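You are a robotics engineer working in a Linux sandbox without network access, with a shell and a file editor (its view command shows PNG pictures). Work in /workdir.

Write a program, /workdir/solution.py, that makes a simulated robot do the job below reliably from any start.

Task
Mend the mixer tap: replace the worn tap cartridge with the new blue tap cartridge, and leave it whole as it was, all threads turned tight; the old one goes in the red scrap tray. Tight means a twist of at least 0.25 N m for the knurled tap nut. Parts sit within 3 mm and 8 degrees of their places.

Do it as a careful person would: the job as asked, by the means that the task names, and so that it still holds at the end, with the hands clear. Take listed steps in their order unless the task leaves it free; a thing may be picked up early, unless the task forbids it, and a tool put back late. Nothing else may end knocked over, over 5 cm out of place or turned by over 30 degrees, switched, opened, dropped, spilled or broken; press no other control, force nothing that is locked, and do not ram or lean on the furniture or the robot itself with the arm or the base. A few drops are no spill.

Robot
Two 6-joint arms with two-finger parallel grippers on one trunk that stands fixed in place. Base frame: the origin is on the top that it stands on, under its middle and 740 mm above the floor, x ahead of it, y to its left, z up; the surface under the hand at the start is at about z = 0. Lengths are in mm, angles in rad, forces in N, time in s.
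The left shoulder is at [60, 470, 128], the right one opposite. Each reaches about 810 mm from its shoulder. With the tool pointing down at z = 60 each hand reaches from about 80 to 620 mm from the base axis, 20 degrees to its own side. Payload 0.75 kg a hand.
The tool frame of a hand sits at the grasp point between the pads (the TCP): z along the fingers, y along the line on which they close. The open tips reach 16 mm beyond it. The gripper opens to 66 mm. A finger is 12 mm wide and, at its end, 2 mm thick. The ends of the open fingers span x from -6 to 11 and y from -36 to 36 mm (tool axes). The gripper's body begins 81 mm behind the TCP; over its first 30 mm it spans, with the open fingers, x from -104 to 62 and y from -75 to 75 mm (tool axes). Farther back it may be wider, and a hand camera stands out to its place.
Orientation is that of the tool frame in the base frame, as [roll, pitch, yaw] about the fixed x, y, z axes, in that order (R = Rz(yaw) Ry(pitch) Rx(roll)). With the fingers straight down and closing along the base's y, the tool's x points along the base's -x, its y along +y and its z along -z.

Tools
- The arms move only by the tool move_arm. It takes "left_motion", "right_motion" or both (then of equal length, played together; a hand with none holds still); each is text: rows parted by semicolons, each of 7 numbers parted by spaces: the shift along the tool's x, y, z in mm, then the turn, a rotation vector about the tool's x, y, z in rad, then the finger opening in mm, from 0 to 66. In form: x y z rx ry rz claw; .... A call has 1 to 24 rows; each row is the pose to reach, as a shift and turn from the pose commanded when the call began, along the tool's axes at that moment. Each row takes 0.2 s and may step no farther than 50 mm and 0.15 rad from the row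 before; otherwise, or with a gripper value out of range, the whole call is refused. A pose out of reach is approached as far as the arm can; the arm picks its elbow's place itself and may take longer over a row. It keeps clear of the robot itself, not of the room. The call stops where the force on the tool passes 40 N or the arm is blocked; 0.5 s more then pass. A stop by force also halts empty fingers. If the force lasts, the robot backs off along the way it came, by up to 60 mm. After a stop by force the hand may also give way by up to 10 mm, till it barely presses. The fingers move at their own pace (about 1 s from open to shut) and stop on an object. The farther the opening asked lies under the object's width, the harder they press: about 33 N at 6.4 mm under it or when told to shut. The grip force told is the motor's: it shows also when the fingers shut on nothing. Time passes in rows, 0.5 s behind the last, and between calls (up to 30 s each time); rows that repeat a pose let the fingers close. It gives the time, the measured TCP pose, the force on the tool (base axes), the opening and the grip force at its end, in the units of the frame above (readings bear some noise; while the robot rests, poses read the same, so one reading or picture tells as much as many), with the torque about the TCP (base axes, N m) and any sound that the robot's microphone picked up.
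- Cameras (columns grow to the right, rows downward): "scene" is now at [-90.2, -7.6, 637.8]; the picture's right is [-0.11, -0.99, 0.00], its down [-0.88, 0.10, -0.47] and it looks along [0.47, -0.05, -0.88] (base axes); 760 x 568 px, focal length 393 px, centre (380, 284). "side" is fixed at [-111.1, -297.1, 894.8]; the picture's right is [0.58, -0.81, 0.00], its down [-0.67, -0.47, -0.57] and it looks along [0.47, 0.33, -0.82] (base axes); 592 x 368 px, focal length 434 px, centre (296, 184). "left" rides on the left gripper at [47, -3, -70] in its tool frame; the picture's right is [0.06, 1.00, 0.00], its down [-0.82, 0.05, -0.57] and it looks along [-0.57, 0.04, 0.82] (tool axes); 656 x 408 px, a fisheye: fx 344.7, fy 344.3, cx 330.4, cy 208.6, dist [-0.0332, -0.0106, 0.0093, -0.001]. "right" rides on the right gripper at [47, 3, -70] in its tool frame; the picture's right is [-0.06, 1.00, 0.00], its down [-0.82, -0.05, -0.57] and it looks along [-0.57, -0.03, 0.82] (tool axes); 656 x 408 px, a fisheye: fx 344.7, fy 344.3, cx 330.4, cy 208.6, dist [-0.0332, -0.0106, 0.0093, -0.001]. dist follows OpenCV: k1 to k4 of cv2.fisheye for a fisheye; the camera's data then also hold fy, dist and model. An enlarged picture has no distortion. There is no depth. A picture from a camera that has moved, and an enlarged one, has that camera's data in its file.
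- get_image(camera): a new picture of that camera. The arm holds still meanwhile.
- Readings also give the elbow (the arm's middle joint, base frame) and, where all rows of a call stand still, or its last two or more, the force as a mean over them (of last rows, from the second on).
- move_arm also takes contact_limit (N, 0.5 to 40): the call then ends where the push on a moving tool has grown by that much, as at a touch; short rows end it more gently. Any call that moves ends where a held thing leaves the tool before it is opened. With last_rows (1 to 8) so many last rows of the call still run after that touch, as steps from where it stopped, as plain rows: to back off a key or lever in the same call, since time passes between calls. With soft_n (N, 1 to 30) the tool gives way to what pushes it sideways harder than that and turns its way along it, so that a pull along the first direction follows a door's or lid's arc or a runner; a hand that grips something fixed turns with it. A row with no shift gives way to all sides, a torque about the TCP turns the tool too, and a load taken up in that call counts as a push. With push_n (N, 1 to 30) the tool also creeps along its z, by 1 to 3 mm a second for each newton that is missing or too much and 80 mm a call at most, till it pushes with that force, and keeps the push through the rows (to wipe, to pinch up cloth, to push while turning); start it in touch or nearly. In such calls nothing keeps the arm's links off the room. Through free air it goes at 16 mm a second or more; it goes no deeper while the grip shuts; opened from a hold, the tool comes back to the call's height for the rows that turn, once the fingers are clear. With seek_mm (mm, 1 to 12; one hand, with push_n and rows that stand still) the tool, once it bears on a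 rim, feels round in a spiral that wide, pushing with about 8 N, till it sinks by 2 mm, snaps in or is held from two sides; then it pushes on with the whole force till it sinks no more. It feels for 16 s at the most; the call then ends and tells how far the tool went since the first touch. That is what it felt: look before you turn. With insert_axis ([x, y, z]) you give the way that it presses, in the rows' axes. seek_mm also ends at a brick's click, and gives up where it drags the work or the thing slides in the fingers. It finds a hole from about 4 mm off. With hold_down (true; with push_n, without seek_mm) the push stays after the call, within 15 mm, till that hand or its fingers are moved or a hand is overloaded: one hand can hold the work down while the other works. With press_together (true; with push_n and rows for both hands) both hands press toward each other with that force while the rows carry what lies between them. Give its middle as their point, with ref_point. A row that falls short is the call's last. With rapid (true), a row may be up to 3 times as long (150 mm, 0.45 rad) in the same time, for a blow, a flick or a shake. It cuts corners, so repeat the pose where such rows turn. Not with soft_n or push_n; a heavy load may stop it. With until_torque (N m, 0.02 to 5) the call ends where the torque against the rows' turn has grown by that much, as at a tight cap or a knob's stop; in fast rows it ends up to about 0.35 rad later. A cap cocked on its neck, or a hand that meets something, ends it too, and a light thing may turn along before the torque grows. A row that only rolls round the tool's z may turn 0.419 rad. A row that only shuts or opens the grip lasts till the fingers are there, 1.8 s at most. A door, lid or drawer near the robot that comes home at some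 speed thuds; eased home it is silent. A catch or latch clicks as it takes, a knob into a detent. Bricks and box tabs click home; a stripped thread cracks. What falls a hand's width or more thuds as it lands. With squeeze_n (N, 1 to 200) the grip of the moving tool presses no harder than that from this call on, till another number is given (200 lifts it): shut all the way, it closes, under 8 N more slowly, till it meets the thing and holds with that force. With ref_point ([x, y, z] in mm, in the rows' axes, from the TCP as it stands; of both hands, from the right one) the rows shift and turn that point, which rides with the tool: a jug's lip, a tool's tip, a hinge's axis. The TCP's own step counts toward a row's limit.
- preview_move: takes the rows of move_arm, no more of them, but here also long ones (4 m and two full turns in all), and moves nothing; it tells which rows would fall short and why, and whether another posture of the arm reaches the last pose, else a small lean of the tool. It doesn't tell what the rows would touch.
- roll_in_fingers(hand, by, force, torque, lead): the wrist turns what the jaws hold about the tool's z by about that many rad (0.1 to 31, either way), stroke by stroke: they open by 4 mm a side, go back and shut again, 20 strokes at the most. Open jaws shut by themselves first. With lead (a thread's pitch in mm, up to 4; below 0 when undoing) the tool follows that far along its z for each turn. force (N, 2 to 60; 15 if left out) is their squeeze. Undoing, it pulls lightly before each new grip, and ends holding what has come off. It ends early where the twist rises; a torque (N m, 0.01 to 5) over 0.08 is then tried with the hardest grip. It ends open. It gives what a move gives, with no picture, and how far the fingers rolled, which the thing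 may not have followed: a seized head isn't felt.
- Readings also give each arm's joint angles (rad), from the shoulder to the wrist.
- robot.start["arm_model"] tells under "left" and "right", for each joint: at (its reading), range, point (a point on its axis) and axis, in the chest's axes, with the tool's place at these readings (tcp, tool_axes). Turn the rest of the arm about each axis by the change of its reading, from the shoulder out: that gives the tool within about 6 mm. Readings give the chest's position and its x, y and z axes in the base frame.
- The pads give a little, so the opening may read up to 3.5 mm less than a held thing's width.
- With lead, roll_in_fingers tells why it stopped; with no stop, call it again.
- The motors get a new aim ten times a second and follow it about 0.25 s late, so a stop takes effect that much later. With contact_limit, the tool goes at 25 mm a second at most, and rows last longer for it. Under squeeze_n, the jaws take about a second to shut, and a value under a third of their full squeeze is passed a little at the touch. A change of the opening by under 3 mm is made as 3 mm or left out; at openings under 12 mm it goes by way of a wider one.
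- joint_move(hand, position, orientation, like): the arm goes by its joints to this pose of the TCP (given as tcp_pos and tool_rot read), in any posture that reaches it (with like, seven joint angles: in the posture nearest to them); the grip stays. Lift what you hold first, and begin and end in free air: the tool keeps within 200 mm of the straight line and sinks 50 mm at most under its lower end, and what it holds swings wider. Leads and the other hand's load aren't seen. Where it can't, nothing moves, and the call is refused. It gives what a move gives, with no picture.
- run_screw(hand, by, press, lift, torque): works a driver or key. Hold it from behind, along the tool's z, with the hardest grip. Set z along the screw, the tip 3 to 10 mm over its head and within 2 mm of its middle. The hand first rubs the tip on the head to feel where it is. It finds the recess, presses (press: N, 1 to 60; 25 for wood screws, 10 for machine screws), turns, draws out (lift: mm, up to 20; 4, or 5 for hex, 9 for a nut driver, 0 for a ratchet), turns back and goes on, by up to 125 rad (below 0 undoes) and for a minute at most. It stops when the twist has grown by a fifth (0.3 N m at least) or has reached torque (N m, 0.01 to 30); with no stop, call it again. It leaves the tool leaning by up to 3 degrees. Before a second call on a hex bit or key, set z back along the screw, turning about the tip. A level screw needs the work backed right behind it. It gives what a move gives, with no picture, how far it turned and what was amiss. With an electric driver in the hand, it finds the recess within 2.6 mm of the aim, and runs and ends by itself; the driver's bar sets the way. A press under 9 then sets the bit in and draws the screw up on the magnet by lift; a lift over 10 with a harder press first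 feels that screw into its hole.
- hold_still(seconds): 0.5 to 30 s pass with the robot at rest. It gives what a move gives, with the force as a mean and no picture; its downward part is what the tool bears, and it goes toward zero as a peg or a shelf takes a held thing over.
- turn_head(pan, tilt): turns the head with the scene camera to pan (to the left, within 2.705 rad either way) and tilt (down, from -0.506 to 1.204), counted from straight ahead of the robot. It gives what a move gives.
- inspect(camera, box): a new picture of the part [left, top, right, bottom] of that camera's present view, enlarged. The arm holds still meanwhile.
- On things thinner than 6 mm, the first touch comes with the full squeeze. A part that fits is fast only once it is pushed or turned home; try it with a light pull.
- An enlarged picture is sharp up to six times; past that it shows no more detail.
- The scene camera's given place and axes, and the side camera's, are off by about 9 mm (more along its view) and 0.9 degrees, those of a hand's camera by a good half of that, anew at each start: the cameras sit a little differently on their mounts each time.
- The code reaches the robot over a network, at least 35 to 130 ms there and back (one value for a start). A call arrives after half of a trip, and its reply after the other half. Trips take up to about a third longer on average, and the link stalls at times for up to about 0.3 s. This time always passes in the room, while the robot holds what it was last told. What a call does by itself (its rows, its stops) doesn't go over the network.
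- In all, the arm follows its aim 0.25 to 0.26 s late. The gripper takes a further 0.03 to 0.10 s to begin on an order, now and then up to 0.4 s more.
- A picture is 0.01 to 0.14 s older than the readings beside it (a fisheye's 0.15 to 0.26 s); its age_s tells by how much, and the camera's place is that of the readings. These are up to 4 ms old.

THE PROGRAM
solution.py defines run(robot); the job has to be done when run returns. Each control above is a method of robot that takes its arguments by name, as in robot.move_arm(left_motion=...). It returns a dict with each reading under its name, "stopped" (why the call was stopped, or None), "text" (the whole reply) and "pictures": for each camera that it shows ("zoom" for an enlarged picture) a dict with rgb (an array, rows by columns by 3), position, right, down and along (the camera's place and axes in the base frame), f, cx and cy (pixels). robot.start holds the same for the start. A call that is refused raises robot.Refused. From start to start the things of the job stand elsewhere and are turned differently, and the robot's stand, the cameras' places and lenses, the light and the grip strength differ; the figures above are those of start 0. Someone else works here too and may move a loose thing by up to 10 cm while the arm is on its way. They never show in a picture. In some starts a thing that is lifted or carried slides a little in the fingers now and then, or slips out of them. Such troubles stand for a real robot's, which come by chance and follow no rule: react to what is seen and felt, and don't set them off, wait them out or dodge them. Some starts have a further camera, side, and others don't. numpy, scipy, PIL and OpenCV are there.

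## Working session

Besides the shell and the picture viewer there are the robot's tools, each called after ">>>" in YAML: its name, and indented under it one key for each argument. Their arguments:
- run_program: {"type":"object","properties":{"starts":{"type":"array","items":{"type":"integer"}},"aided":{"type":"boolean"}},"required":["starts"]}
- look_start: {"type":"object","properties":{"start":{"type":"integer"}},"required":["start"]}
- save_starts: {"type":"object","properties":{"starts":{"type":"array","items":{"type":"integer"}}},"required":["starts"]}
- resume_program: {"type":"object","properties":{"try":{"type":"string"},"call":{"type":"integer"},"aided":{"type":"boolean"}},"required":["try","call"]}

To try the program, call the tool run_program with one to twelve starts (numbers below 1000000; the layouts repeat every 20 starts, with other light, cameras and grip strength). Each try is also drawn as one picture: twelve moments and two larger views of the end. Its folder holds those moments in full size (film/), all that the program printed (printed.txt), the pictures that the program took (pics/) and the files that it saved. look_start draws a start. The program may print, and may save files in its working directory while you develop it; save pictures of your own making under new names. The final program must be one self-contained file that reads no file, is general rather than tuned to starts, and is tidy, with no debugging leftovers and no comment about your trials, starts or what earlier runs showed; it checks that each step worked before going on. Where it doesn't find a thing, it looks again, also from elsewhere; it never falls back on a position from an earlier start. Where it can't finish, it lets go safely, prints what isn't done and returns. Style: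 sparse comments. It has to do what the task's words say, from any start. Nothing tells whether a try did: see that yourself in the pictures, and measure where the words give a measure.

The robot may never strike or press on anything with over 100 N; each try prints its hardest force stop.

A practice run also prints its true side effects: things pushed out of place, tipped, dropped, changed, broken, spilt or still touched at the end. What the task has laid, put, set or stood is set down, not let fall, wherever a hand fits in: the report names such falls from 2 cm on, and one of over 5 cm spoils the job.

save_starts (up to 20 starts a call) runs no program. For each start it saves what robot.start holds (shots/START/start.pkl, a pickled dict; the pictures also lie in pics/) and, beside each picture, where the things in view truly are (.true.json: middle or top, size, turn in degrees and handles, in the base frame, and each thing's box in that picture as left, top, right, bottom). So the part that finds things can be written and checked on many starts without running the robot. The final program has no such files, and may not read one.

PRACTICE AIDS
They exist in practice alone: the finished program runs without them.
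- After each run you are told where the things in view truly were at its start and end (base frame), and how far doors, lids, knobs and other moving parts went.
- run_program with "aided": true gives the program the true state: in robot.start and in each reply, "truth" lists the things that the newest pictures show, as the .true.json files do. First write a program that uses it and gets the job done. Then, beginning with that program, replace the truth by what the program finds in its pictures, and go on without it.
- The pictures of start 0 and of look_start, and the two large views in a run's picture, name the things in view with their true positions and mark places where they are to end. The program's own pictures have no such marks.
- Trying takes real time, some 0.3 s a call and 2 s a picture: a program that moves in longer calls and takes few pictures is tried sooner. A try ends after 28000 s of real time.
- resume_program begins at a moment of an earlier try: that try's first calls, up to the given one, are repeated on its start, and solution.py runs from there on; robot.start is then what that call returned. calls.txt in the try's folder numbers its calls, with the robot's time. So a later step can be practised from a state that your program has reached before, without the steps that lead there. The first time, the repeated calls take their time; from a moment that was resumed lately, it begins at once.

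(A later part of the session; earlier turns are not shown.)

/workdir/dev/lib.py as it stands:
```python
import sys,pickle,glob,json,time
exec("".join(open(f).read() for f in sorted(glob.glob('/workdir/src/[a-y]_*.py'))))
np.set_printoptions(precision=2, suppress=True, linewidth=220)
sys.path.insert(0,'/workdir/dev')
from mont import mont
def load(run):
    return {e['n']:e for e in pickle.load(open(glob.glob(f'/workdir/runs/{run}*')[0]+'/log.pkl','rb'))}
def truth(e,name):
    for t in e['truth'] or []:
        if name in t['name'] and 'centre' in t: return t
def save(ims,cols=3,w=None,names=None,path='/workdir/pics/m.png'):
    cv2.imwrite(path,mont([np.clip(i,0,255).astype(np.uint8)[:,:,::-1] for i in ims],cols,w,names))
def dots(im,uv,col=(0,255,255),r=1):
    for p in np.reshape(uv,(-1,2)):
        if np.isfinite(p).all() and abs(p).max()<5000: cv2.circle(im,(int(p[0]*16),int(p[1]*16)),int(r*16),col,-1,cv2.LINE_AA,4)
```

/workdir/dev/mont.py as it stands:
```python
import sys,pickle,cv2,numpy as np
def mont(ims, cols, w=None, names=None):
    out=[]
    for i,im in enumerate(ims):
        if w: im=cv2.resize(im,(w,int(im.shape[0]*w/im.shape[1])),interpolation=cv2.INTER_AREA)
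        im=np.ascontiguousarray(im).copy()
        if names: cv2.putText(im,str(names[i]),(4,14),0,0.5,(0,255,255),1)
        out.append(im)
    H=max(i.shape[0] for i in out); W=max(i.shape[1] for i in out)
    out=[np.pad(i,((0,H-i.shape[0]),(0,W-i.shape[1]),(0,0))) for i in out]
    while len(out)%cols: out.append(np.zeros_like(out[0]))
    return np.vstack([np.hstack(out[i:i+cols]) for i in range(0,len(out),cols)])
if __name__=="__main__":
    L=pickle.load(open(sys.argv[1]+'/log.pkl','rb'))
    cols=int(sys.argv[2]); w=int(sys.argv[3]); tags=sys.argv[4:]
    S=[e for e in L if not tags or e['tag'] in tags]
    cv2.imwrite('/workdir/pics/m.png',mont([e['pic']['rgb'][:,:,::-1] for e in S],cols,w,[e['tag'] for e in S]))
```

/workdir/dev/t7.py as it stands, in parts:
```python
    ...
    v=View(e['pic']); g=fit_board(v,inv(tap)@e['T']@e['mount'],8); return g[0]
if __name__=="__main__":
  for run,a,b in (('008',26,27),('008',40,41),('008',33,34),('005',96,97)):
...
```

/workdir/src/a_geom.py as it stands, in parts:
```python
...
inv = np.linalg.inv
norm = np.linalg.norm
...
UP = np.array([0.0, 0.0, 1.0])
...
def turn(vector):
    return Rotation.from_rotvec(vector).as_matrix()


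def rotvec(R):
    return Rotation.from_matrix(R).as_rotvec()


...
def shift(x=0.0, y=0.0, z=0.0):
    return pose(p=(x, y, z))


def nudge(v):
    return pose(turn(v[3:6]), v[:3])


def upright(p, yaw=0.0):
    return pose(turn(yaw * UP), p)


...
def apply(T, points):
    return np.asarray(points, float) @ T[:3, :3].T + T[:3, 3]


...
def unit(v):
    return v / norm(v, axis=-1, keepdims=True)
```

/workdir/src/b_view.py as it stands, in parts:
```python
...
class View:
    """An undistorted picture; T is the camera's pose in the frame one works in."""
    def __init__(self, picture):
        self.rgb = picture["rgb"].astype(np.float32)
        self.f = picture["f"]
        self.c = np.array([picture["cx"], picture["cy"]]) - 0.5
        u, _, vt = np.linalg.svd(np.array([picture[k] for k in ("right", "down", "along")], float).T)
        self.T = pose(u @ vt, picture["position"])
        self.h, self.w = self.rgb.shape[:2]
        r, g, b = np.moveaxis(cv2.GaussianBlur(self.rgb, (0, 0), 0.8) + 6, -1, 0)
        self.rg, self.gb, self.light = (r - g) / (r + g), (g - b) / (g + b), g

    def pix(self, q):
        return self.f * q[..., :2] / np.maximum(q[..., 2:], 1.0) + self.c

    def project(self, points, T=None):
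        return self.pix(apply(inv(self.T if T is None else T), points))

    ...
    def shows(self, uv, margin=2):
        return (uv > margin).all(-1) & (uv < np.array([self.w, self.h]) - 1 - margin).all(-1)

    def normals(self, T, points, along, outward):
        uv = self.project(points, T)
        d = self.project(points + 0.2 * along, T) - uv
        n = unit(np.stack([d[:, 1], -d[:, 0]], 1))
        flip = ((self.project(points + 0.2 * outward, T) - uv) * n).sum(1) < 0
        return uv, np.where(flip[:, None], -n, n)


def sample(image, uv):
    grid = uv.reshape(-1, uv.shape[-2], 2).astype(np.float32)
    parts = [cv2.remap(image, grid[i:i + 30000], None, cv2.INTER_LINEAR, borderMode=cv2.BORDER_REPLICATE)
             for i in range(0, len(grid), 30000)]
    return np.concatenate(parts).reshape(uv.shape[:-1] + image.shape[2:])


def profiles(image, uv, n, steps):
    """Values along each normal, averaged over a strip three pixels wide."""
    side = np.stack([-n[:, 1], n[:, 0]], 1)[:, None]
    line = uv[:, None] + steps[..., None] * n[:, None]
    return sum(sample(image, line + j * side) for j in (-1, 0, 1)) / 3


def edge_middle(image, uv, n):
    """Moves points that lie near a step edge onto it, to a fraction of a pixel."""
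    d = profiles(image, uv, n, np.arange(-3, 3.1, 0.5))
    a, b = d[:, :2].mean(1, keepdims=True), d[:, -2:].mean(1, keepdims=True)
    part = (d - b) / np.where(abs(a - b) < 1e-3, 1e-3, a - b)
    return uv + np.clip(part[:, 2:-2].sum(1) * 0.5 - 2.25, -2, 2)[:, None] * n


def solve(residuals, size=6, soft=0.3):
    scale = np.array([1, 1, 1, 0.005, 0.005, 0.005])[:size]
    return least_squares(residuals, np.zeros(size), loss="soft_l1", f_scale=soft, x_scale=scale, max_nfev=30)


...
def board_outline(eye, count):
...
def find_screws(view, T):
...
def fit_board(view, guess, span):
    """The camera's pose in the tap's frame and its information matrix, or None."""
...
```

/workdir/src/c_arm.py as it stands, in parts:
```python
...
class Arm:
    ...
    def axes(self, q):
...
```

```bash
cd /workdir && python - <<'E'
exec(open('/workdir/dev/lib.py').read())
for r in ('005','006'):
    print([(n,e['cam'][0]) for n,e in load(r).items()])
L=load('005');M=load('006')
ims=[L[k]['pic']['rgb'] for k in (43,25,89,86,97)]+[M[58]['pic']['rgb']]
save(ims,3)
print(L[43]['truth'][0])
E
```

```text
[(2, 'r'), (4, 'r'), (11, 'r'), (22, 'r'), (23, 's'), (25, 'r'), (33, 'r'), (34, 's'), (40, 'r'), (43, 'r'), (49, 'r'), (56, 'r'), (66, 'r'), (68, 'r'), (76, 'r'), (77, 's'), (86, 'r'), (89, 'r'), (96, 'r'), (97, 'r'), (98, 's')]
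[(2, 'r'), (4, 'r'), (8, 'r'), (15, 'r'), (29, 'r'), (36, 'r'), (49, 'r'), (56, 'r'), (58, 'r'), (63, 'r'), (64, 'r'), (65, 's'), (73, 'r'), (76, 'r'), (83, 'r'), (85, 'r'), (87, 'r'), (88, 's'), (90, 'r'), (91, 's'), (93, 'r'), (94, 's'), (96, 'r'), (97, 's'), (99, 'r'), (100, 's'), (115, 'r'), (122, 'r'), (129, 'r'), (130, 'r'), (131, 's'), (133, 'r'), (143, 'r'), (144, 'r'), (145, 's'), (147, 's'), (148, 'r')]
{'name': 'blue tap cartridge', 'centre': [213.0, -172.0, 40.0], 'size': [31.0, 35.0, 80.0], 'yaw': -172.0, 'tilt': 0, 'foot_top_z': [0.0, 80.0]}
```

View /workdir/pics/m.png

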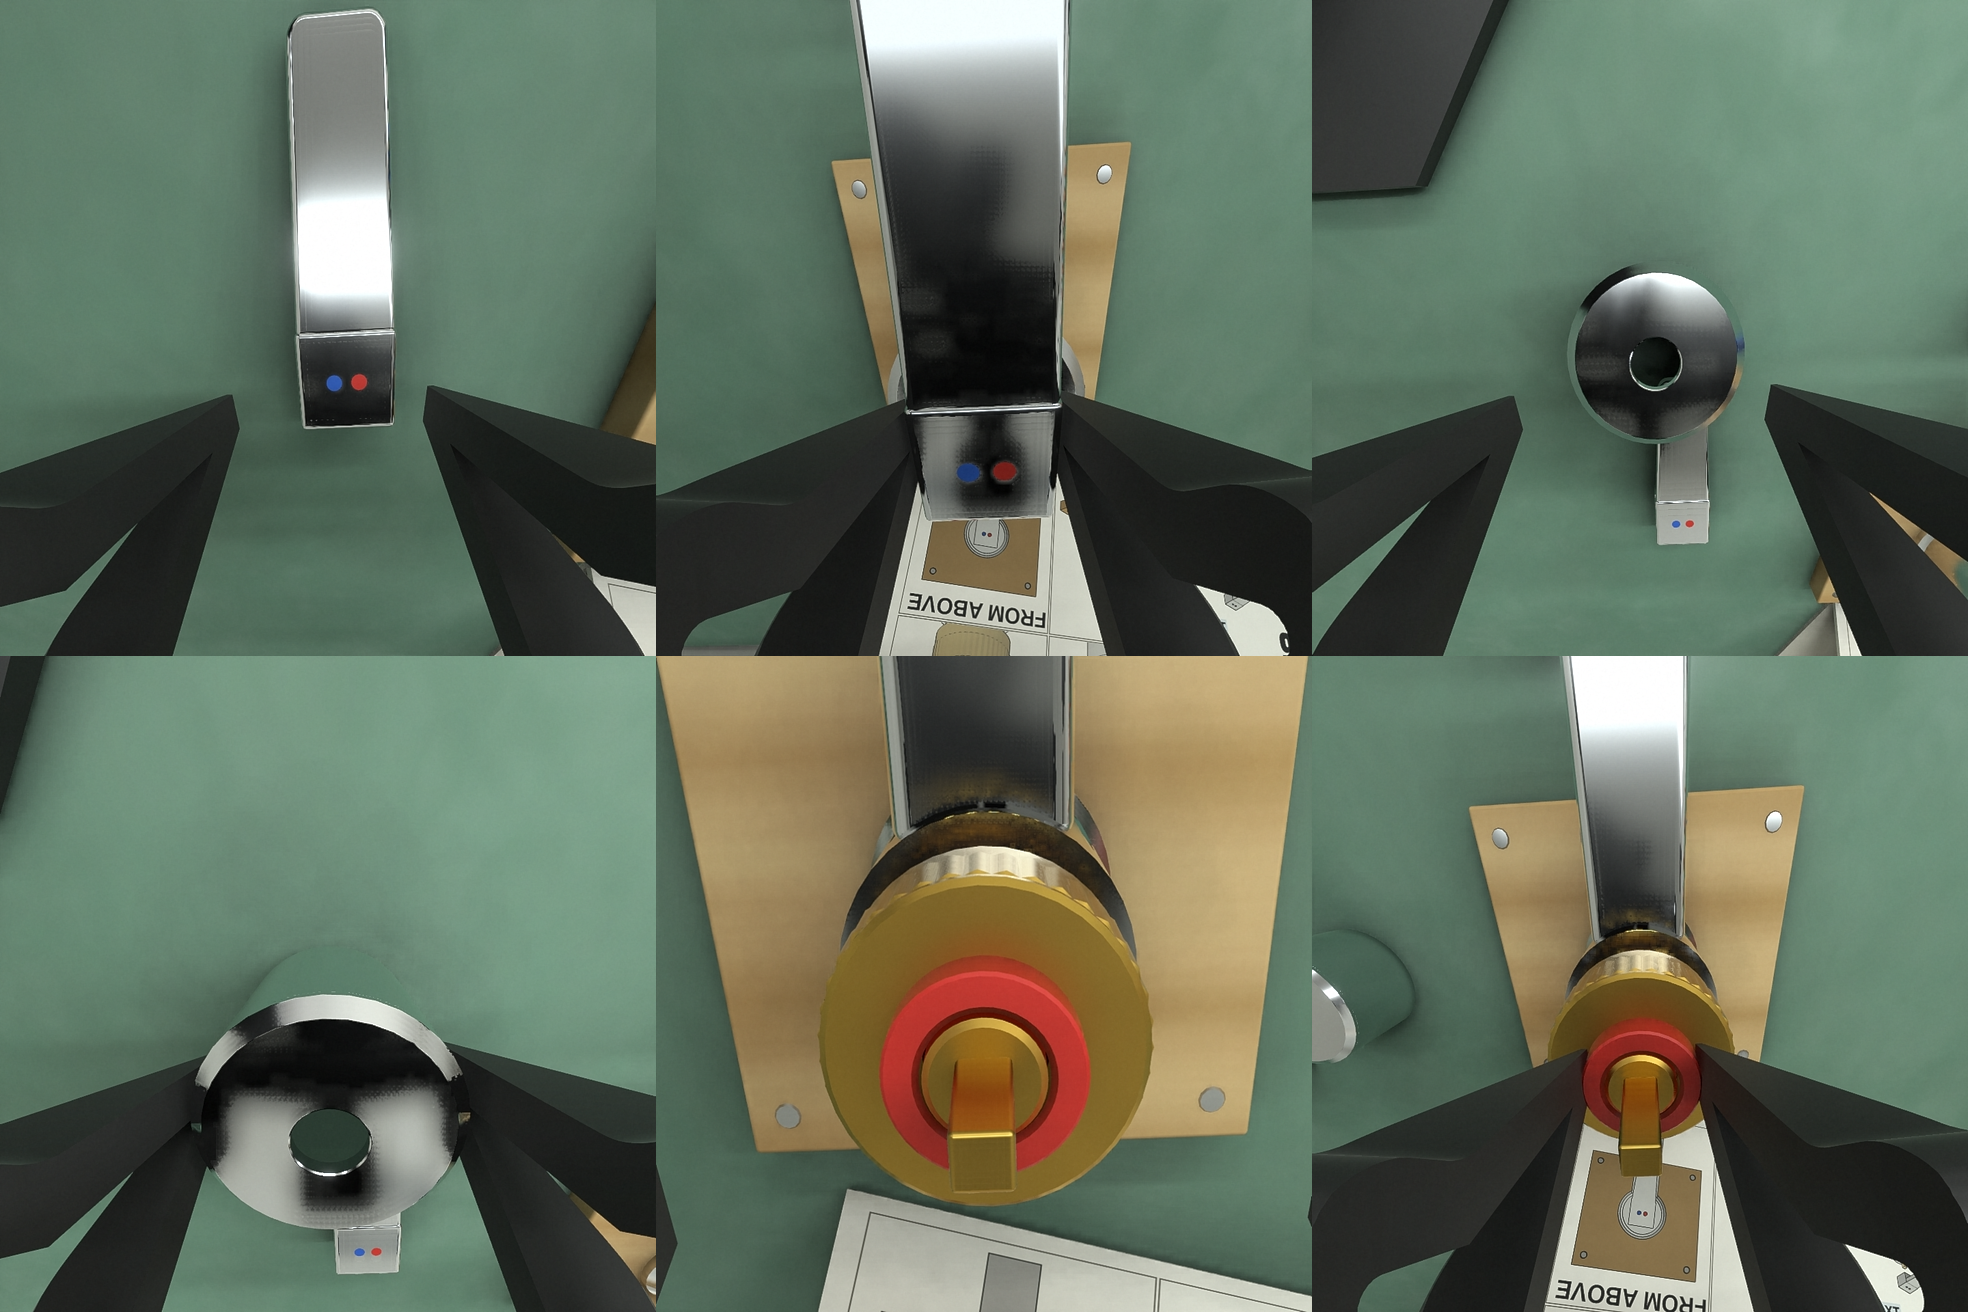

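```bash
cd /workdir && cat > src/d_shape.py <<'E'
# ---------------------------------------------------------------- the parts' shapes

class Shape:
    """A turned profile of (radius, height) corners and blocks of (pose, half sizes), with their edges."""

    def __init__(self, profile=(), blocks=()):
        self.profile = np.reshape(profile, (-1, 2)).astype(float)
        self.blocks = [(T, np.array(half, float)) for T, half in blocks]
        self.solid = np.zeros((900, 400), np.uint8)
        if len(profile):
            cv2.fillPoly(self.solid, [np.round(self.profile * 10).astype(np.int32)], 1)
            self.solid = cv2.erode(self.solid, np.ones((3, 3)), borderType=cv2.BORDER_REFLECT)
            self.solid[:2] = 0
        lines = []
        for r, z in self.profile[self.profile[:, 0] > 0]:
            a = np.linspace(0, 2 * np.pi, int(3 * r + 12), endpoint=False)
            radial = np.stack([np.cos(a), np.sin(a), 0 * a], 1)
            lines.append(np.c_[r * radial + z * UP, np.cross(UP, radial)])
        for T, half in self.blocks:
            for k in range(3):
                for sides in ((1, 1), (1, -1), (-1, 1), (-1, -1)):
                    lines.append(self.line(*apply(T, [np.insert(sides, k, end) * half for end in (-1, 1)])))
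        self.lines = np.vstack(lines)

    @staticmethod
    def line(a, b):
        count = max(1, int(norm(b - a) / 1.5))
        t = (np.arange(count)[:, None] + 0.5) / count
        return np.c_[a + t * (b - a), np.tile(unit(b - a), (count, 1))]

    def contains(self, points):
        r, z = np.hypot(points[..., 0], points[..., 1]), points[..., 2]
        out = self.solid[np.clip(z * 10 + 0.5, 0, 899).astype(int), np.clip(r * 10 + 0.5, 0, 399).astype(int)] > 0
        for T, half in self.blocks:
            out |= (abs(apply(inv(T), points)) < half - 0.05).all(-1)
        return out

    def edges(self, eye):
        """Points and directions of the edges and outlines that show from the eye."""
        lines = [self.lines]
        for (r, z), (r2, z2) in zip(self.profile, self.profile[1:]):
            if 0 < r == r2 < norm(eye[:2]) and z2 > z + 3:
                for side in (-1, 1):
                    p = turn(side * np.arccos(r / norm(eye[:2])) * UP) @ (r * unit(eye * [1, 1, 0]))
                    lines.append(self.line(p + z * UP, p + z2 * UP))
        lines = np.vstack(lines)
        rays = lines[:, None, :3] + unit(eye - lines[:, None, :3]) * np.arange(0.4, 100, 0.8)[:, None]
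        lines = lines[~self.contains(rays).any(1)]
        return lines[:, :3], lines[:, 3:]


def crossings(view, T, P, D):
    uv = view.pix(apply(T, P))
    d = view.pix(apply(T, P + 0.2 * D)) - uv
    return uv, np.stack([d[:, 1], -d[:, 0]], 1) / np.maximum(norm(d, axis=1, keepdims=True), 1e-6)


def slope(image, uv, n, step):
    return norm(sample(image, uv + step * n) - sample(image, uv - step * n), axis=-1)


def best_guess(view, shape, guesses, blur):
    """Of poses that differ little, the one whose edges fall best on the picture's."""
    guesses = inv(view.T) @ np.array(guesses)
    P, D = shape.edges(inv(guesses[len(guesses) // 2])[:3, 3])
    moved = lambda points: view.pix(points @ guesses[:, :3, :3].transpose(0, 2, 1) + guesses[:, None, :3, 3])
    uv = moved(P)
    n = unit((moved(P + 0.2 * D) - uv)[..., ::-1] * [1, -1] + 1e-9)
    image = cv2.GaussianBlur(view.log, (0, 0), blur)
    across, along = slope(image, uv, n, blur), slope(image, uv, n[..., ::-1] * [1, -1], blur)
    score = (np.minimum(across, 0.3) - np.minimum(along, 0.3)) * view.shows(uv)
    return view.T @ guesses[score.mean(1).argmax()]


def fit_shape(view, shape, guess, prior, spread, reaches=(5, 3, 2, 1.5)):
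    """Refines a pose on the picture's edges. spread: how far it may differ from the prior, in its own axes."""
    X = guess
    for reach in reaches:
        T = inv(view.T) @ X
        P, D = shape.edges(inv(T)[:3, 3])
        uv, n = crossings(view, T, P, D)
        steps = np.arange(-reach - 1.5, reach + 1.6, 0.5)
        v = profiles(view.log, uv, n, steps)
        rise = norm(v[:, 4:] - v[:, :-4], axis=-1)
        before, here, after = rise[:, :-2], rise[:, 1:-1], rise[:, 2:]
        merit = (here >= before) * (here > after) * np.minimum(here, 0.4) * np.exp(-(steps[3:-3] / reach) ** 2)
        i, k = np.arange(len(P)), merit.argmax(1)
        part = (after - before)[i, k] / np.maximum(2 * here - before - after, 1e-6)[i, k]
        seen = uv + (steps[3:-3][k] + 0.25 * np.clip(part, -1, 1))[:, None] * n
        shown = view.shows(uv, 5)
        ok = shown & (merit[i, k] > 0) & (here[i, k] > 0.09)

        def residuals(x):
            E = inv(prior) @ X @ nudge(x)
            return np.r_[((view.pix(apply(T @ nudge(x), P)) - seen) * n).sum(1)[ok],
                         np.r_[E[:3, 3], rotvec(E[:3, :3])] / spread]

        fit = solve(residuals, soft=0.5)
        X = X @ nudge(fit.x)
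    fit_shape.last = (P[ok], seen[ok], n[ok], fit.fun[:-6])
    return X, (abs(fit.fun[:-6]) < 0.8).sum() / max(shown.sum(), 40)


E
python - <<'E'
import re
s=open('/workdir/src/b_view.py').read()
s=s.replace("""(g - b) / (g + b), g
""","""(g - b) / (g + b), g
        self.log = np.log(cv2.GaussianBlur(self.rgb, (0, 0), 0.6) + 14)
""")
open('/workdir/src/b_view.py','w').write(s)
E
cat > dev/t8.py <<'E'
exec(open('/workdir/dev/lib.py').read())
import itertools
def grid(T,**ax):
    keys='x y z rx ry rz'.split(); out=[]
    for c in itertools.product(*[ax.get(k,[0]) for k in keys]): out.append(T@nudge(np.array(c,float)))
    return out
def vw(e):
    v=View(e['pic']); 
    if e['cam']!='scene': v.T=e['T']@e['mount']
    return v
def draw(v,shape,X,zoom=1):
    im=v.rgb.astype(np.uint8).copy(); P,D=shape.edges((inv(X)@v.T)[:3,3]); uv=v.project(apply(X,P))
    c=(uv.min(0)+uv.max(0))/2; h=max(uv.max(0)-uv.min(0))/2*1.15; s=328/h
    im=cv2.warpAffine(im,np.array([[s,0,328-s*c[0]],[0,s,328-s*c[1]]]),(656,656),flags=cv2.INTER_CUBIC)
    dots(im,(uv-c)*s+328,(0,255,255),1.2); return im
def measure(build,p0,items,free,rounds=4,spread=np.array([9,9,9,.02,.02,.02])):
    p=dict(p0); Xs=[X for v,X in items]
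    for it in range(rounds):
        sh=build(**p); obs=[]
        for i,(v,X0) in enumerate(items):
            Xs[i],q=fit_shape(v,sh,Xs[i],X0,spread,reaches=(4,2.5) if it<2 else (2.5,2)); obs.append((fit_shape.last,q))
        # sensitivities of the edge points by nearest correspondence
        rows=[];rhs=[]
        shs={k:build(**{**p,k:p[k]+0.02}) for k in free}
        for i,(v,X0) in enumerate(items):
            (P,seen,n,res),q=obs[i]; T=inv(v.T)@Xs[i]
            idx=np.array([np.argmin(norm(sh.lines[:,:3]-a,axis=1)) for a in P]); on=norm(sh.lines[idx,:3]-P,axis=1)<1e-6
            f=lambda Q,T=T:((v.pix(apply(T,Q))-seen)*n).sum(1)
            r0=f(P); J=np.zeros((len(P),len(free)+6*len(items)))
            for j,k in enumerate(free):
                if len(shs[k].lines)==len(sh.lines): J[:,j]=(f(P+shs[k].lines[idx,:3]-sh.lines[idx,:3])-r0)/0.02
            for j in range(6): J[:,len(free)+6*i+j]=(f(P,T@nudge(np.eye(6)[j]*1e-4))-r0)/1e-4
            w=on/np.sqrt(1+(r0/1.0)**2)
            rows.append(J*w[:,None]); rhs.append(-r0*w)
            Jp=np.zeros((6,J.shape[1])); Jp[:,len(free)+6*i:len(free)+6*i+6]=np.diag(1/spread); rows.append(Jp); E=inv(X0)@Xs[i]; rhs.append(-np.r_[E[:3,3],rotvec(E[:3,:3])]/spread)
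        rows.append(np.eye(len(free),rows[0].shape[1])); rhs.append(np.zeros(len(free)))
        d=np.linalg.lstsq(np.vstack(rows),np.concatenate(rhs),rcond=None)[0]
        for j,k in enumerate(free): p[k]+=d[j]
        for i in range(len(items)): Xs[i]=Xs[i]@nudge(d[len(free)+6*i:][:6])
    print({k:round(float(x),2) for k,x in p.items()},[round(o[1],2) for o in obs])
    return build(**p),Xs
def start(e,name,sh,h,rng=6,ry=[0]):
    v=vw(e); t=truth(e,name); X=upright(np.array(t['centre'])-[0,0,h/2])
    a=np.arange(-rng,rng+.1,1.)
    X2=best_guess(v,sh,grid(X,x=a,y=a,z=np.arange(-4,4.1,2),ry=ry),2.0)
    return v,X2
if __name__=="__main__":
    L5,L6,L8,L9=load('005'),load('006'),load('008'),load('009')
    nut=lambda R,r1,c,rh,t,c2:Shape([(20.7,0),(R-c2,0),(R,c2),(R,27-c),(r1,27),(rh,27),(rh,27-t),(20.7,27-t)])
    p=dict(R=23.8,r1=22.9,c=1.0,rh=9.5,t=4,c2=0.3)
    items=[start(e,'nut',nut(**p),27) for e in (L8[5],L8[15],L9[1],L9[4],L9[11])]
    sh,Xs=measure(nut,p,items,['r1','c','rh','t'])
    ims=[draw(v,sh,X) for (v,_),X in zip(items,Xs)]
    for X,e in zip(Xs,(L8[5],L8[15],L9[1],L9[4],L9[11])): 
        E=inv(e['T'])@X@shift(z=27); print(apply(X,[0,0,13.5]),truth(e,'nut')['centre'],'in tool',E[:3,3],np.degrees(E[:2,2]))
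    save(ims,3)
E
python -c "
exec(open('/workdir/dev/lib.py').read()); print(list(load('009')))"; python dev/t8.py
```

```text
[1, 4, 11, 13, 15, 19, 26, 28, 30, 35, 38, 40, 42, 50, 55, 57, 59, 67]
{'R': 23.8, 'r1': 22.85, 'c': 1.13, 'rh': 9.43, 't': 3.19, 'c2': 0.3} [np.float64(0.77), np.float64(0.74), np.float64(0.77), np.float64(0.77), np.float64(0.73)]
[ 352.28 -149.68  213.41] [354.0, -149.0, 209.0] in tool [  1.3   -0.04 -10.27] [ 1.28 -0.68]
[ 209.33 -329.85   24.1 ] [210.0, -324.0, 14.0] in tool [-1.53  5.16 27.85] [ 0.38 -0.79]
[ 348.99 -146.9   212.99] [354.0, -149.0, 209.0] in tool [  1.29  -0.03 -10.26] [ 1.27 -0.6 ]
[ 349.12 -149.24  201.69] [350.0, -148.0, 198.0] in tool [  1.29  -0.02 -10.24] [ 1.23 -0.61]
[ 349.94 -148.8   176.43] [351.0, -147.0, 172.0] in tool [  1.28  -0.03 -10.23] [ 1.21 -0.63]
```

View /workdir/pics/m.png

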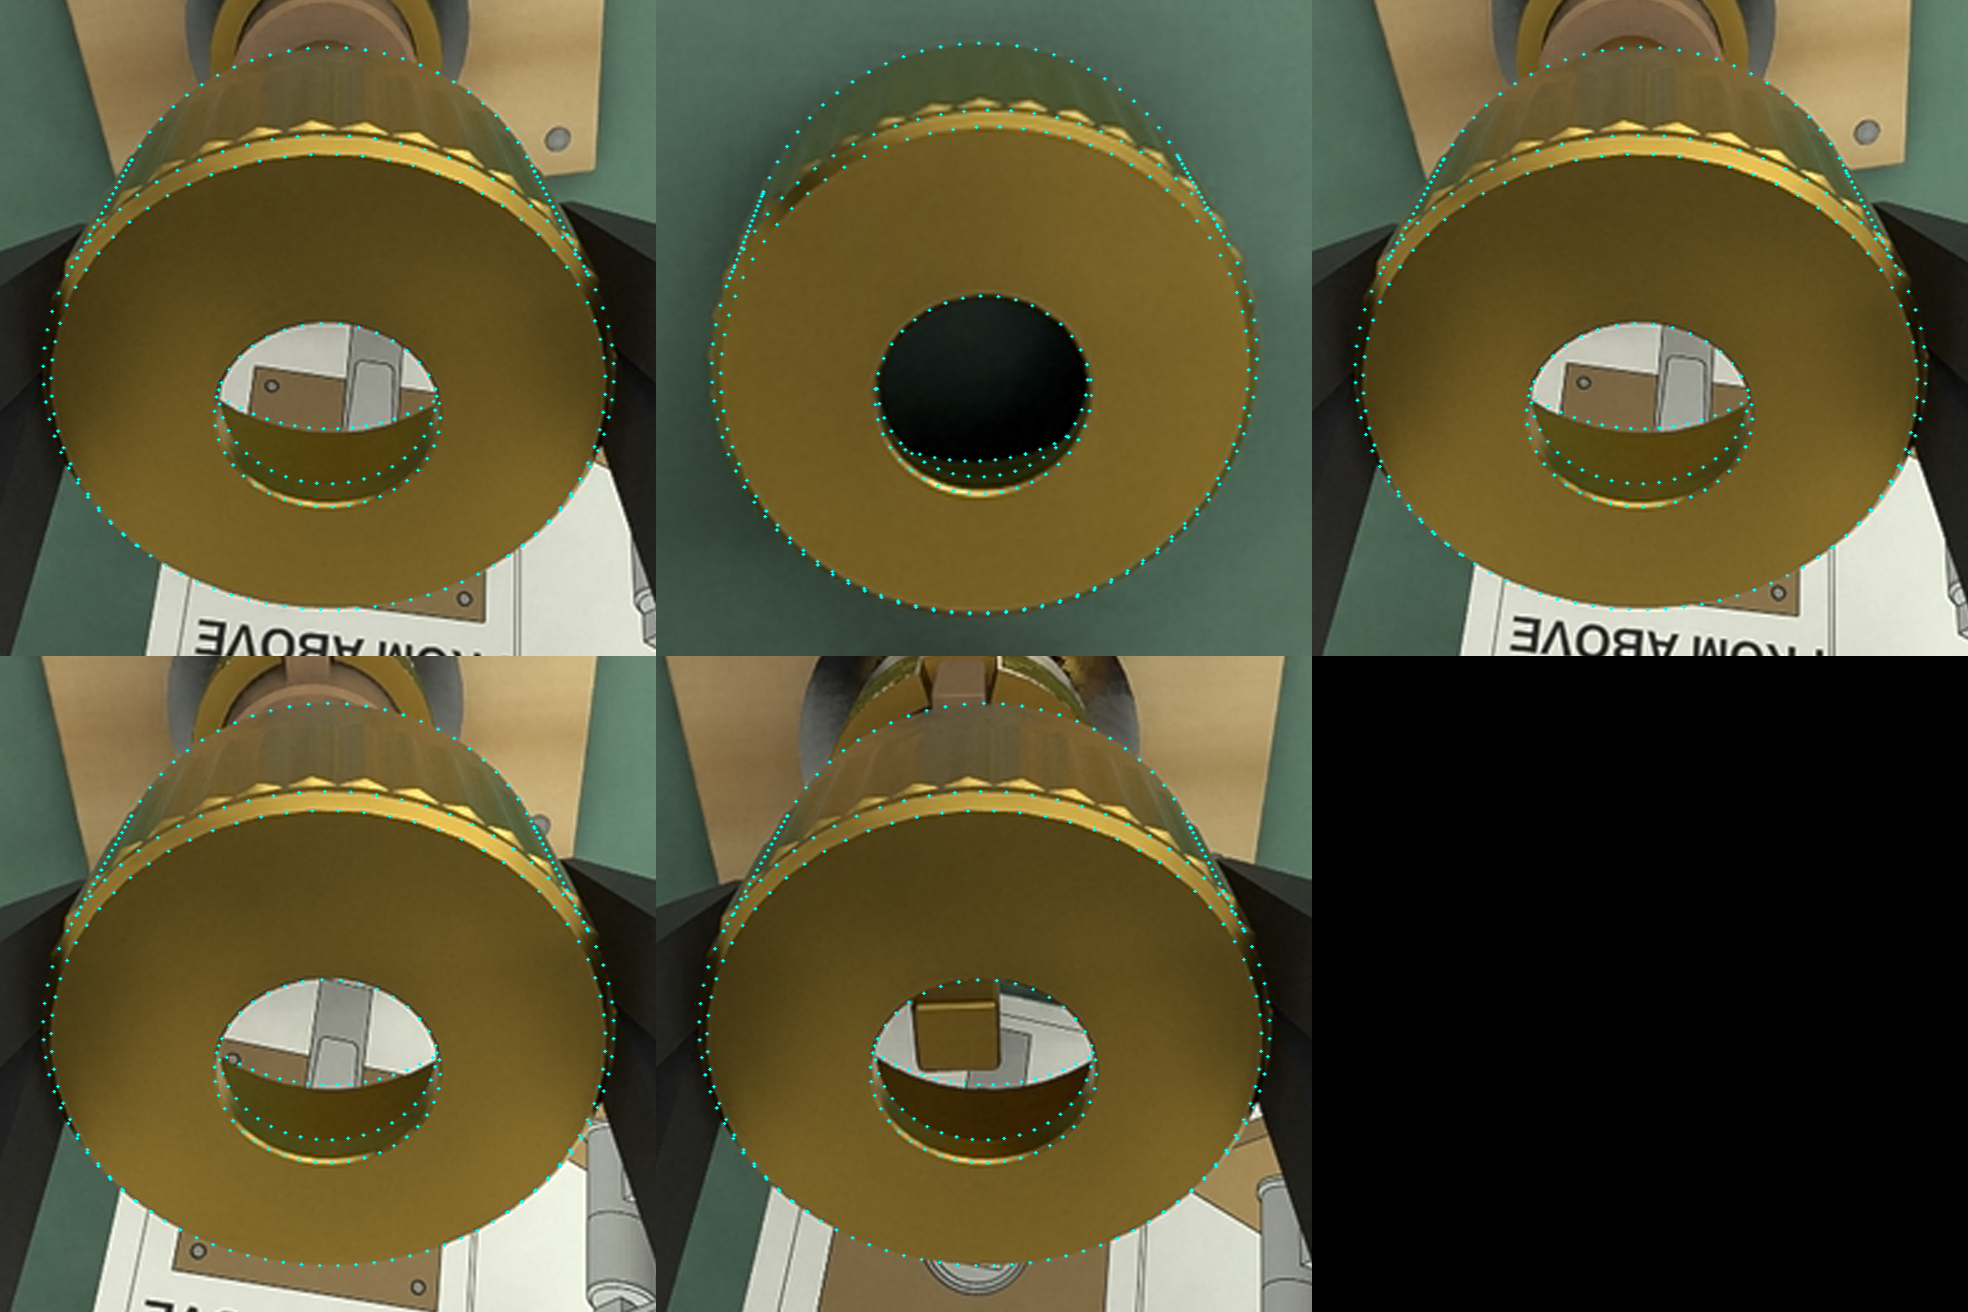

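```bash
cd /workdir && cat > dev/t9.py <<'E'
exec(open('/workdir/dev/t8.py').read().split('if __name__')[0])
tap=upright([350,-150,0])
def seen(e):
    v=View(e['pic']); g=fit_board(v,inv(tap)@e['T']@e['mount'],8)
    if g is None: return None
    v.T=g[0]; return v
if __name__=="__main__":
    L5,L6,L8,L9=load('005'),load('006'),load('008'),load('009')
    # dots
    for run,L in (('5',L5),('6',L6)):
        for n,e in L.items():
            if e['cam']!='right' or e['mount'] is None or n>25: continue
            v=seen(e)
            if v is None: continue
            m=((v.rg>0.25)|(v.gb<-0.2)); a=np.arange(-9,9,.1); G=np.stack(np.meshgrid(a,a,[188.5]),-1)[:,:,0]
            uv=v.project(G); r=sample(v.rg,uv)>0.25; b=sample(v.gb,uv)<-0.15
            print(run,n,v.T[:3,3],'red',G[r].mean(0)[:2],'blue',G[b].mean(0)[:2])
    nut=lambda R,r1,c,rh:Shape([(0,0),(R,0),(R,27-c),(r1,27),(0,27)])
    ring=lambda R,ri,c:Shape([(ri,0),(R,0),(R,9-c),(R-c,9),(ri,9)])
    for run,L,ns in (('5',L5,[96]),('6',L6,[49,56,58,76,83,85]),):
        for n in ns:
            v=seen(L[n]); sh=nut(25,24,1.1,9.5); X=upright([0,0,117]); a=np.arange(-3,3.1,.5)
            X=best_guess(v,sh,grid(X,x=a,y=a,z=a),1.5); X,q=fit_shape(v,sh,X,upright([0,0,117]),np.array([9,9,9,.001,.001,.001]))
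            print(run,n,v.T[:3,3],'nut',X[:3,3],q,truth(L[n],'nut'))
    neck=Shape([(15.85,0),(20.1,0),(20.1,28),(15.85,28)])
    for n in (21,26,31,33,40,43,51,61,69):
        v=seen(L8[n]); X=upright([0,0,100]); a=np.arange(-3,3.1,.5)
        X=best_guess(v,neck,grid(X,x=a,y=a,z=a),1.5); X,q=fit_shape(v,neck,X,upright([0,0,100]),np.array([9,9,9,.001,.001,.001]))
        print(8,n,v.T[:3,3],'neck',X[:3,3],q)
E
python dev/t9.py
```

```text
5 4 [-67.14   1.23 368.57] red [0.88 4.47] blue [ 0.92 -3.56]
5 11 [-46.07   0.44 304.85] red [1.15 3.77] blue [ 1.14 -4.15]
5 22 [-46.04  -0.53 252.68] red [1.67 2.42] blue [ 1.64 -5.65]
5 25 [-46.24   0.21 252.3 ] red [1.7  2.62] blue [ 1.71 -5.47]
6 4 [-68.57  -1.16 368.6 ] red [0.99 3.97] blue [ 1.   -4.06]
6 8 [-42.42   4.78 283.77] red [1.24 3.85] blue [ 1.29 -4.19]
6 15 [-44.36  -0.13 250.95] red [1.81 2.95] blue [ 1.79 -5.14]
5 96 [-46.64   3.28 282.37] nut [  0.08  -0.06 119.8 ] 0.7446808510638298 {'name': 'knurled tap nut', 'centre': [350.0, -150.0, 130.0], 'size': [48.0, 48.0, 27.0], 'yaw': -90.0, 'tilt': 0, 'foot_top_z': [117.0, 144.0]}
6 49 [-42.87   3.23 263.27] nut [  0.18  -0.11 119.27] 0.6781115879828327 {'name': 'knurled tap nut', 'centre': [350.0, -150.0, 130.0], 'size': [48.0, 48.0, 27.0], 'yaw': -90.0, 'tilt': 0, 'foot_top_z': [117.0, 144.0]}
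6 56 [-45.26   1.74 230.43] nut [  0.12  -0.87 118.84] 0.6893617021276596 {'name': 'knurled tap nut', 'centre': [350.0, -150.0, 130.0], 'size': [48.0, 48.0, 27.0], 'yaw': -90.0, 'tilt': 0, 'foot_top_z': [117.0, 144.0]}
6 58 [-44.26   0.92 230.54] nut [  0.18  -0.79 118.85] 0.6581196581196581 {'name': 'knurled tap nut', 'centre': [350.0, -150.0, 130.0], 'size': [48.0, 48.0, 27.0], 'yaw': -89.0, 'tilt': 0, 'foot_top_z': [117.0, 144.0]}
6 76 [-43.62   1.85 264.09] nut [  0.11  -0.02 119.35] 0.6623931623931624 {'name': 'knurled tap nut', 'centre': [350.0, -150.0, 130.0], 'size': [48.0, 48.0, 27.0], 'yaw': -89.0, 'tilt': 0, 'foot_top_z': [117.0, 144.0]}
6 83 [-47.95   1.94 201.92] nut [  0.34  -0.59 118.74] 0.8394495412844036 {'name': 'knurled tap nut', 'centre': [350.0, -150.0, 130.0], 'size': [48.0, 48.0, 27.0], 'yaw': -89.0, 'tilt': 0, 'foot_top_z': [117.0, 144.0]}
6 85 [-48.07   1.56 201.99] nut [  0.23  -0.77 118.79] 0.8853211009174312 {'name': 'knurled tap nut', 'centre': [350.0, -150.0, 130.0], 'size': [48.0, 48.0, 27.0], 'yaw': -89.0, 'tilt': 0, 'foot_top_z': [117.0, 144.0]}
8 21 [-43.46   4.2  282.45] neck [ 0.04 -0.04 99.23] 0.6167400881057269
8 26 [-44.53   1.7  243.37] neck [-0.2  -0.26 99.62] 0.5650224215246636
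8 31 [-44.21   2.38 243.13] neck [-0.23 -0.08 99.79] 0.5178571428571429
8 33 [-42.72   0.73 296.09] neck [ 0.24 -0.03 99.62] 0.6035242290748899
8 40 [-43.63 -57.51 309.03] neck [-0.22 -0.41 99.83] 0.7577092511013216Traceback (most recent call last):
  File "/workdir/dev/t9.py", line 28, in <module>
    X=best_guess(v,neck,grid(X,x=a,y=a,z=a),1.5); X,q=fit_shape(v,neck,X,upright([0,0,100]),np.array([9,9,9,.001,.001,.001]))
  File "<string>", line 462, in best_guess
AttributeError: 'NoneType' object has no attribute 'T'
```

```bash
cd /workdir && cat > dev/t10.py <<'E'
exec(open('/workdir/dev/t9.py').read().split('if __name__')[0])
L5,L6,L8,L9=load('005'),load('006'),load('008'),load('009')
ims=[]
for e in (L5[11],L5[22],L6[56],L6[83],L9[4],L9[11]):
    view=seen(e); T=view.T; mat=np.percentile(view.rg,10)
    P,D,N=board_outline(T[:3,3],40); uv,n=view.normals(T,P,D,N); reach=2
    steps = np.arange(-reach - 3, reach + 3.1, 0.5)
    v = profiles(view.rg, uv, n, steps) - mat
    fall = (v[:, 4:-8] - v[:, 8:-4]) * ((v[:, :-12] > 0.15) & (v[:, :-12] < 0.38) & (v[:, 12:] < 0.07))
    sn = edge_middle(view.rgb[..., 0] - view.rgb[..., 1], uv + steps[6:-6][fall.argmax(1), None] * n, n)
    ok = (fall.max(1) > 0.05) & view.shows(sn, 5)
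    r=((sn-uv)*n).sum(1); sc,sp=find_screws(view,T)
    print(T[:3,3],[ (int(ok[i*40:i*40+40].sum()), round(float(np.median(r[i*40:i*40+40][ok[i*40:i*40+40]])),2) if ok[i*40:i*40+40].any() else None) for i in range(4)],(sp-view.project(sc)).ravel())
    im=view.rgb.astype(np.uint8).copy(); dots(im,sn[ok]); dots(im,sp,(255,0,0)); ims.append(im)
save(ims,3)
E
python dev/t10.py
```

```text
Traceback (most recent call last):
  File "/workdir/dev/t10.py", line 1, in <module>
    exec(open('/workdir/dev/t9.py').read().split('if __name__')[0])
    ~~~~^^^^^^^^^^^^^^^^^^^^^^^^^^^^^^^^^^^^^^^^^^^^^^^^^^^^^^^^^^^
  File "<string>", line 1
    exec(open('/workdir/dev/t8.py').read().split('
                                                 ^
SyntaxError: unterminated string literal (detected at line 1)
```

View /workdir/pics/m.png

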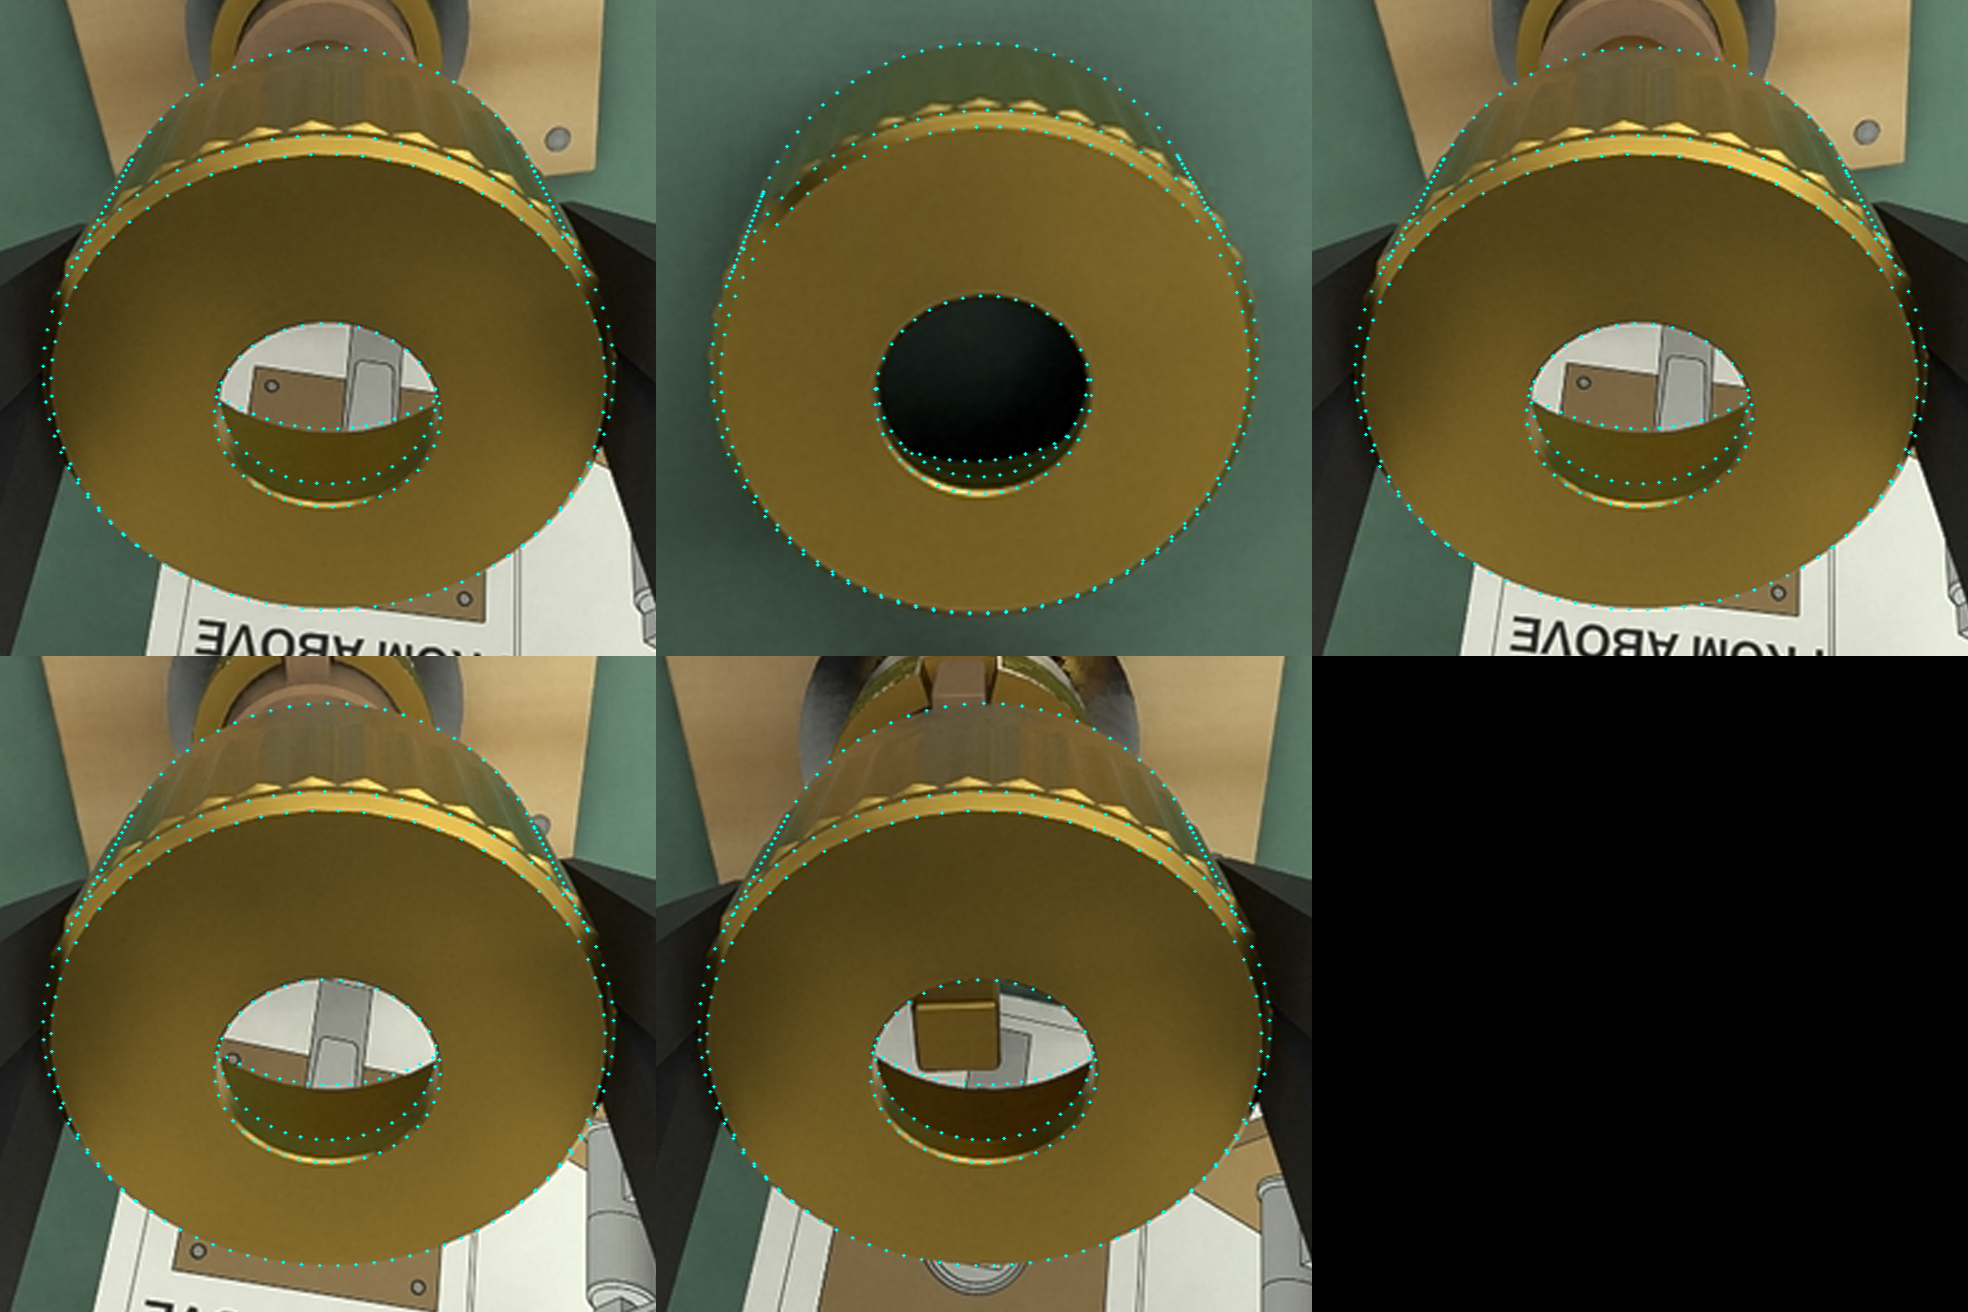

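```bash
cd /workdir && python - <<'E'
a=open('dev/t8.py').read().split('\n',1)[1].split('if __name__')[0]
b=open('dev/t9.py').read().split('\n',1)[1].split('if __name__')[0]
open('dev/lib.py','a').write(a+b)
s=open('dev/t10.py').read().split('\n',1)[1]
open('dev/t10.py','w').write("exec(open('/workdir/dev/lib.py').read())\n"+s.replace('save(ims,3)','save(ims,3,450)'))
E
python dev/t10.py
```

```text
[-46.07   0.44 304.85] [(22, -0.02), (12, 0.06), (40, 0.03), (40, 0.02)] [ 0.12 -0.07 -0.04  0.02  0.22 -0.19  0.02 -0.11]
[-46.04  -0.53 252.68] [(13, -0.03), (0, None), (37, 0.01), (38, 0.02)] [ 0.08 -0.07 -0.08 -0.03]
[-45.26   1.74 230.43] [(27, 0.0), (0, None), (36, 0.01), (36, 0.01)] [ 0.06 -0.08 -0.04 -0.05]
[-47.95   1.94 201.92] [(25, -0.01), (2, 0.1), (29, 0.02), (30, 0.01)] [ 0.09 -0.08 -0.02 -0.03]
[-46.73   1.31 274.41] [(27, 0.01), (0, None), (39, 0.0), (40, 0.01)] [ 0.11 -0.07 -0.07  0.04]
[-45.83   3.28 248.46] [(27, -0.0), (0, None), (37, 0.01), (38, -0.0)] [ 0.06 -0.08 -0.02 -0.04]
```

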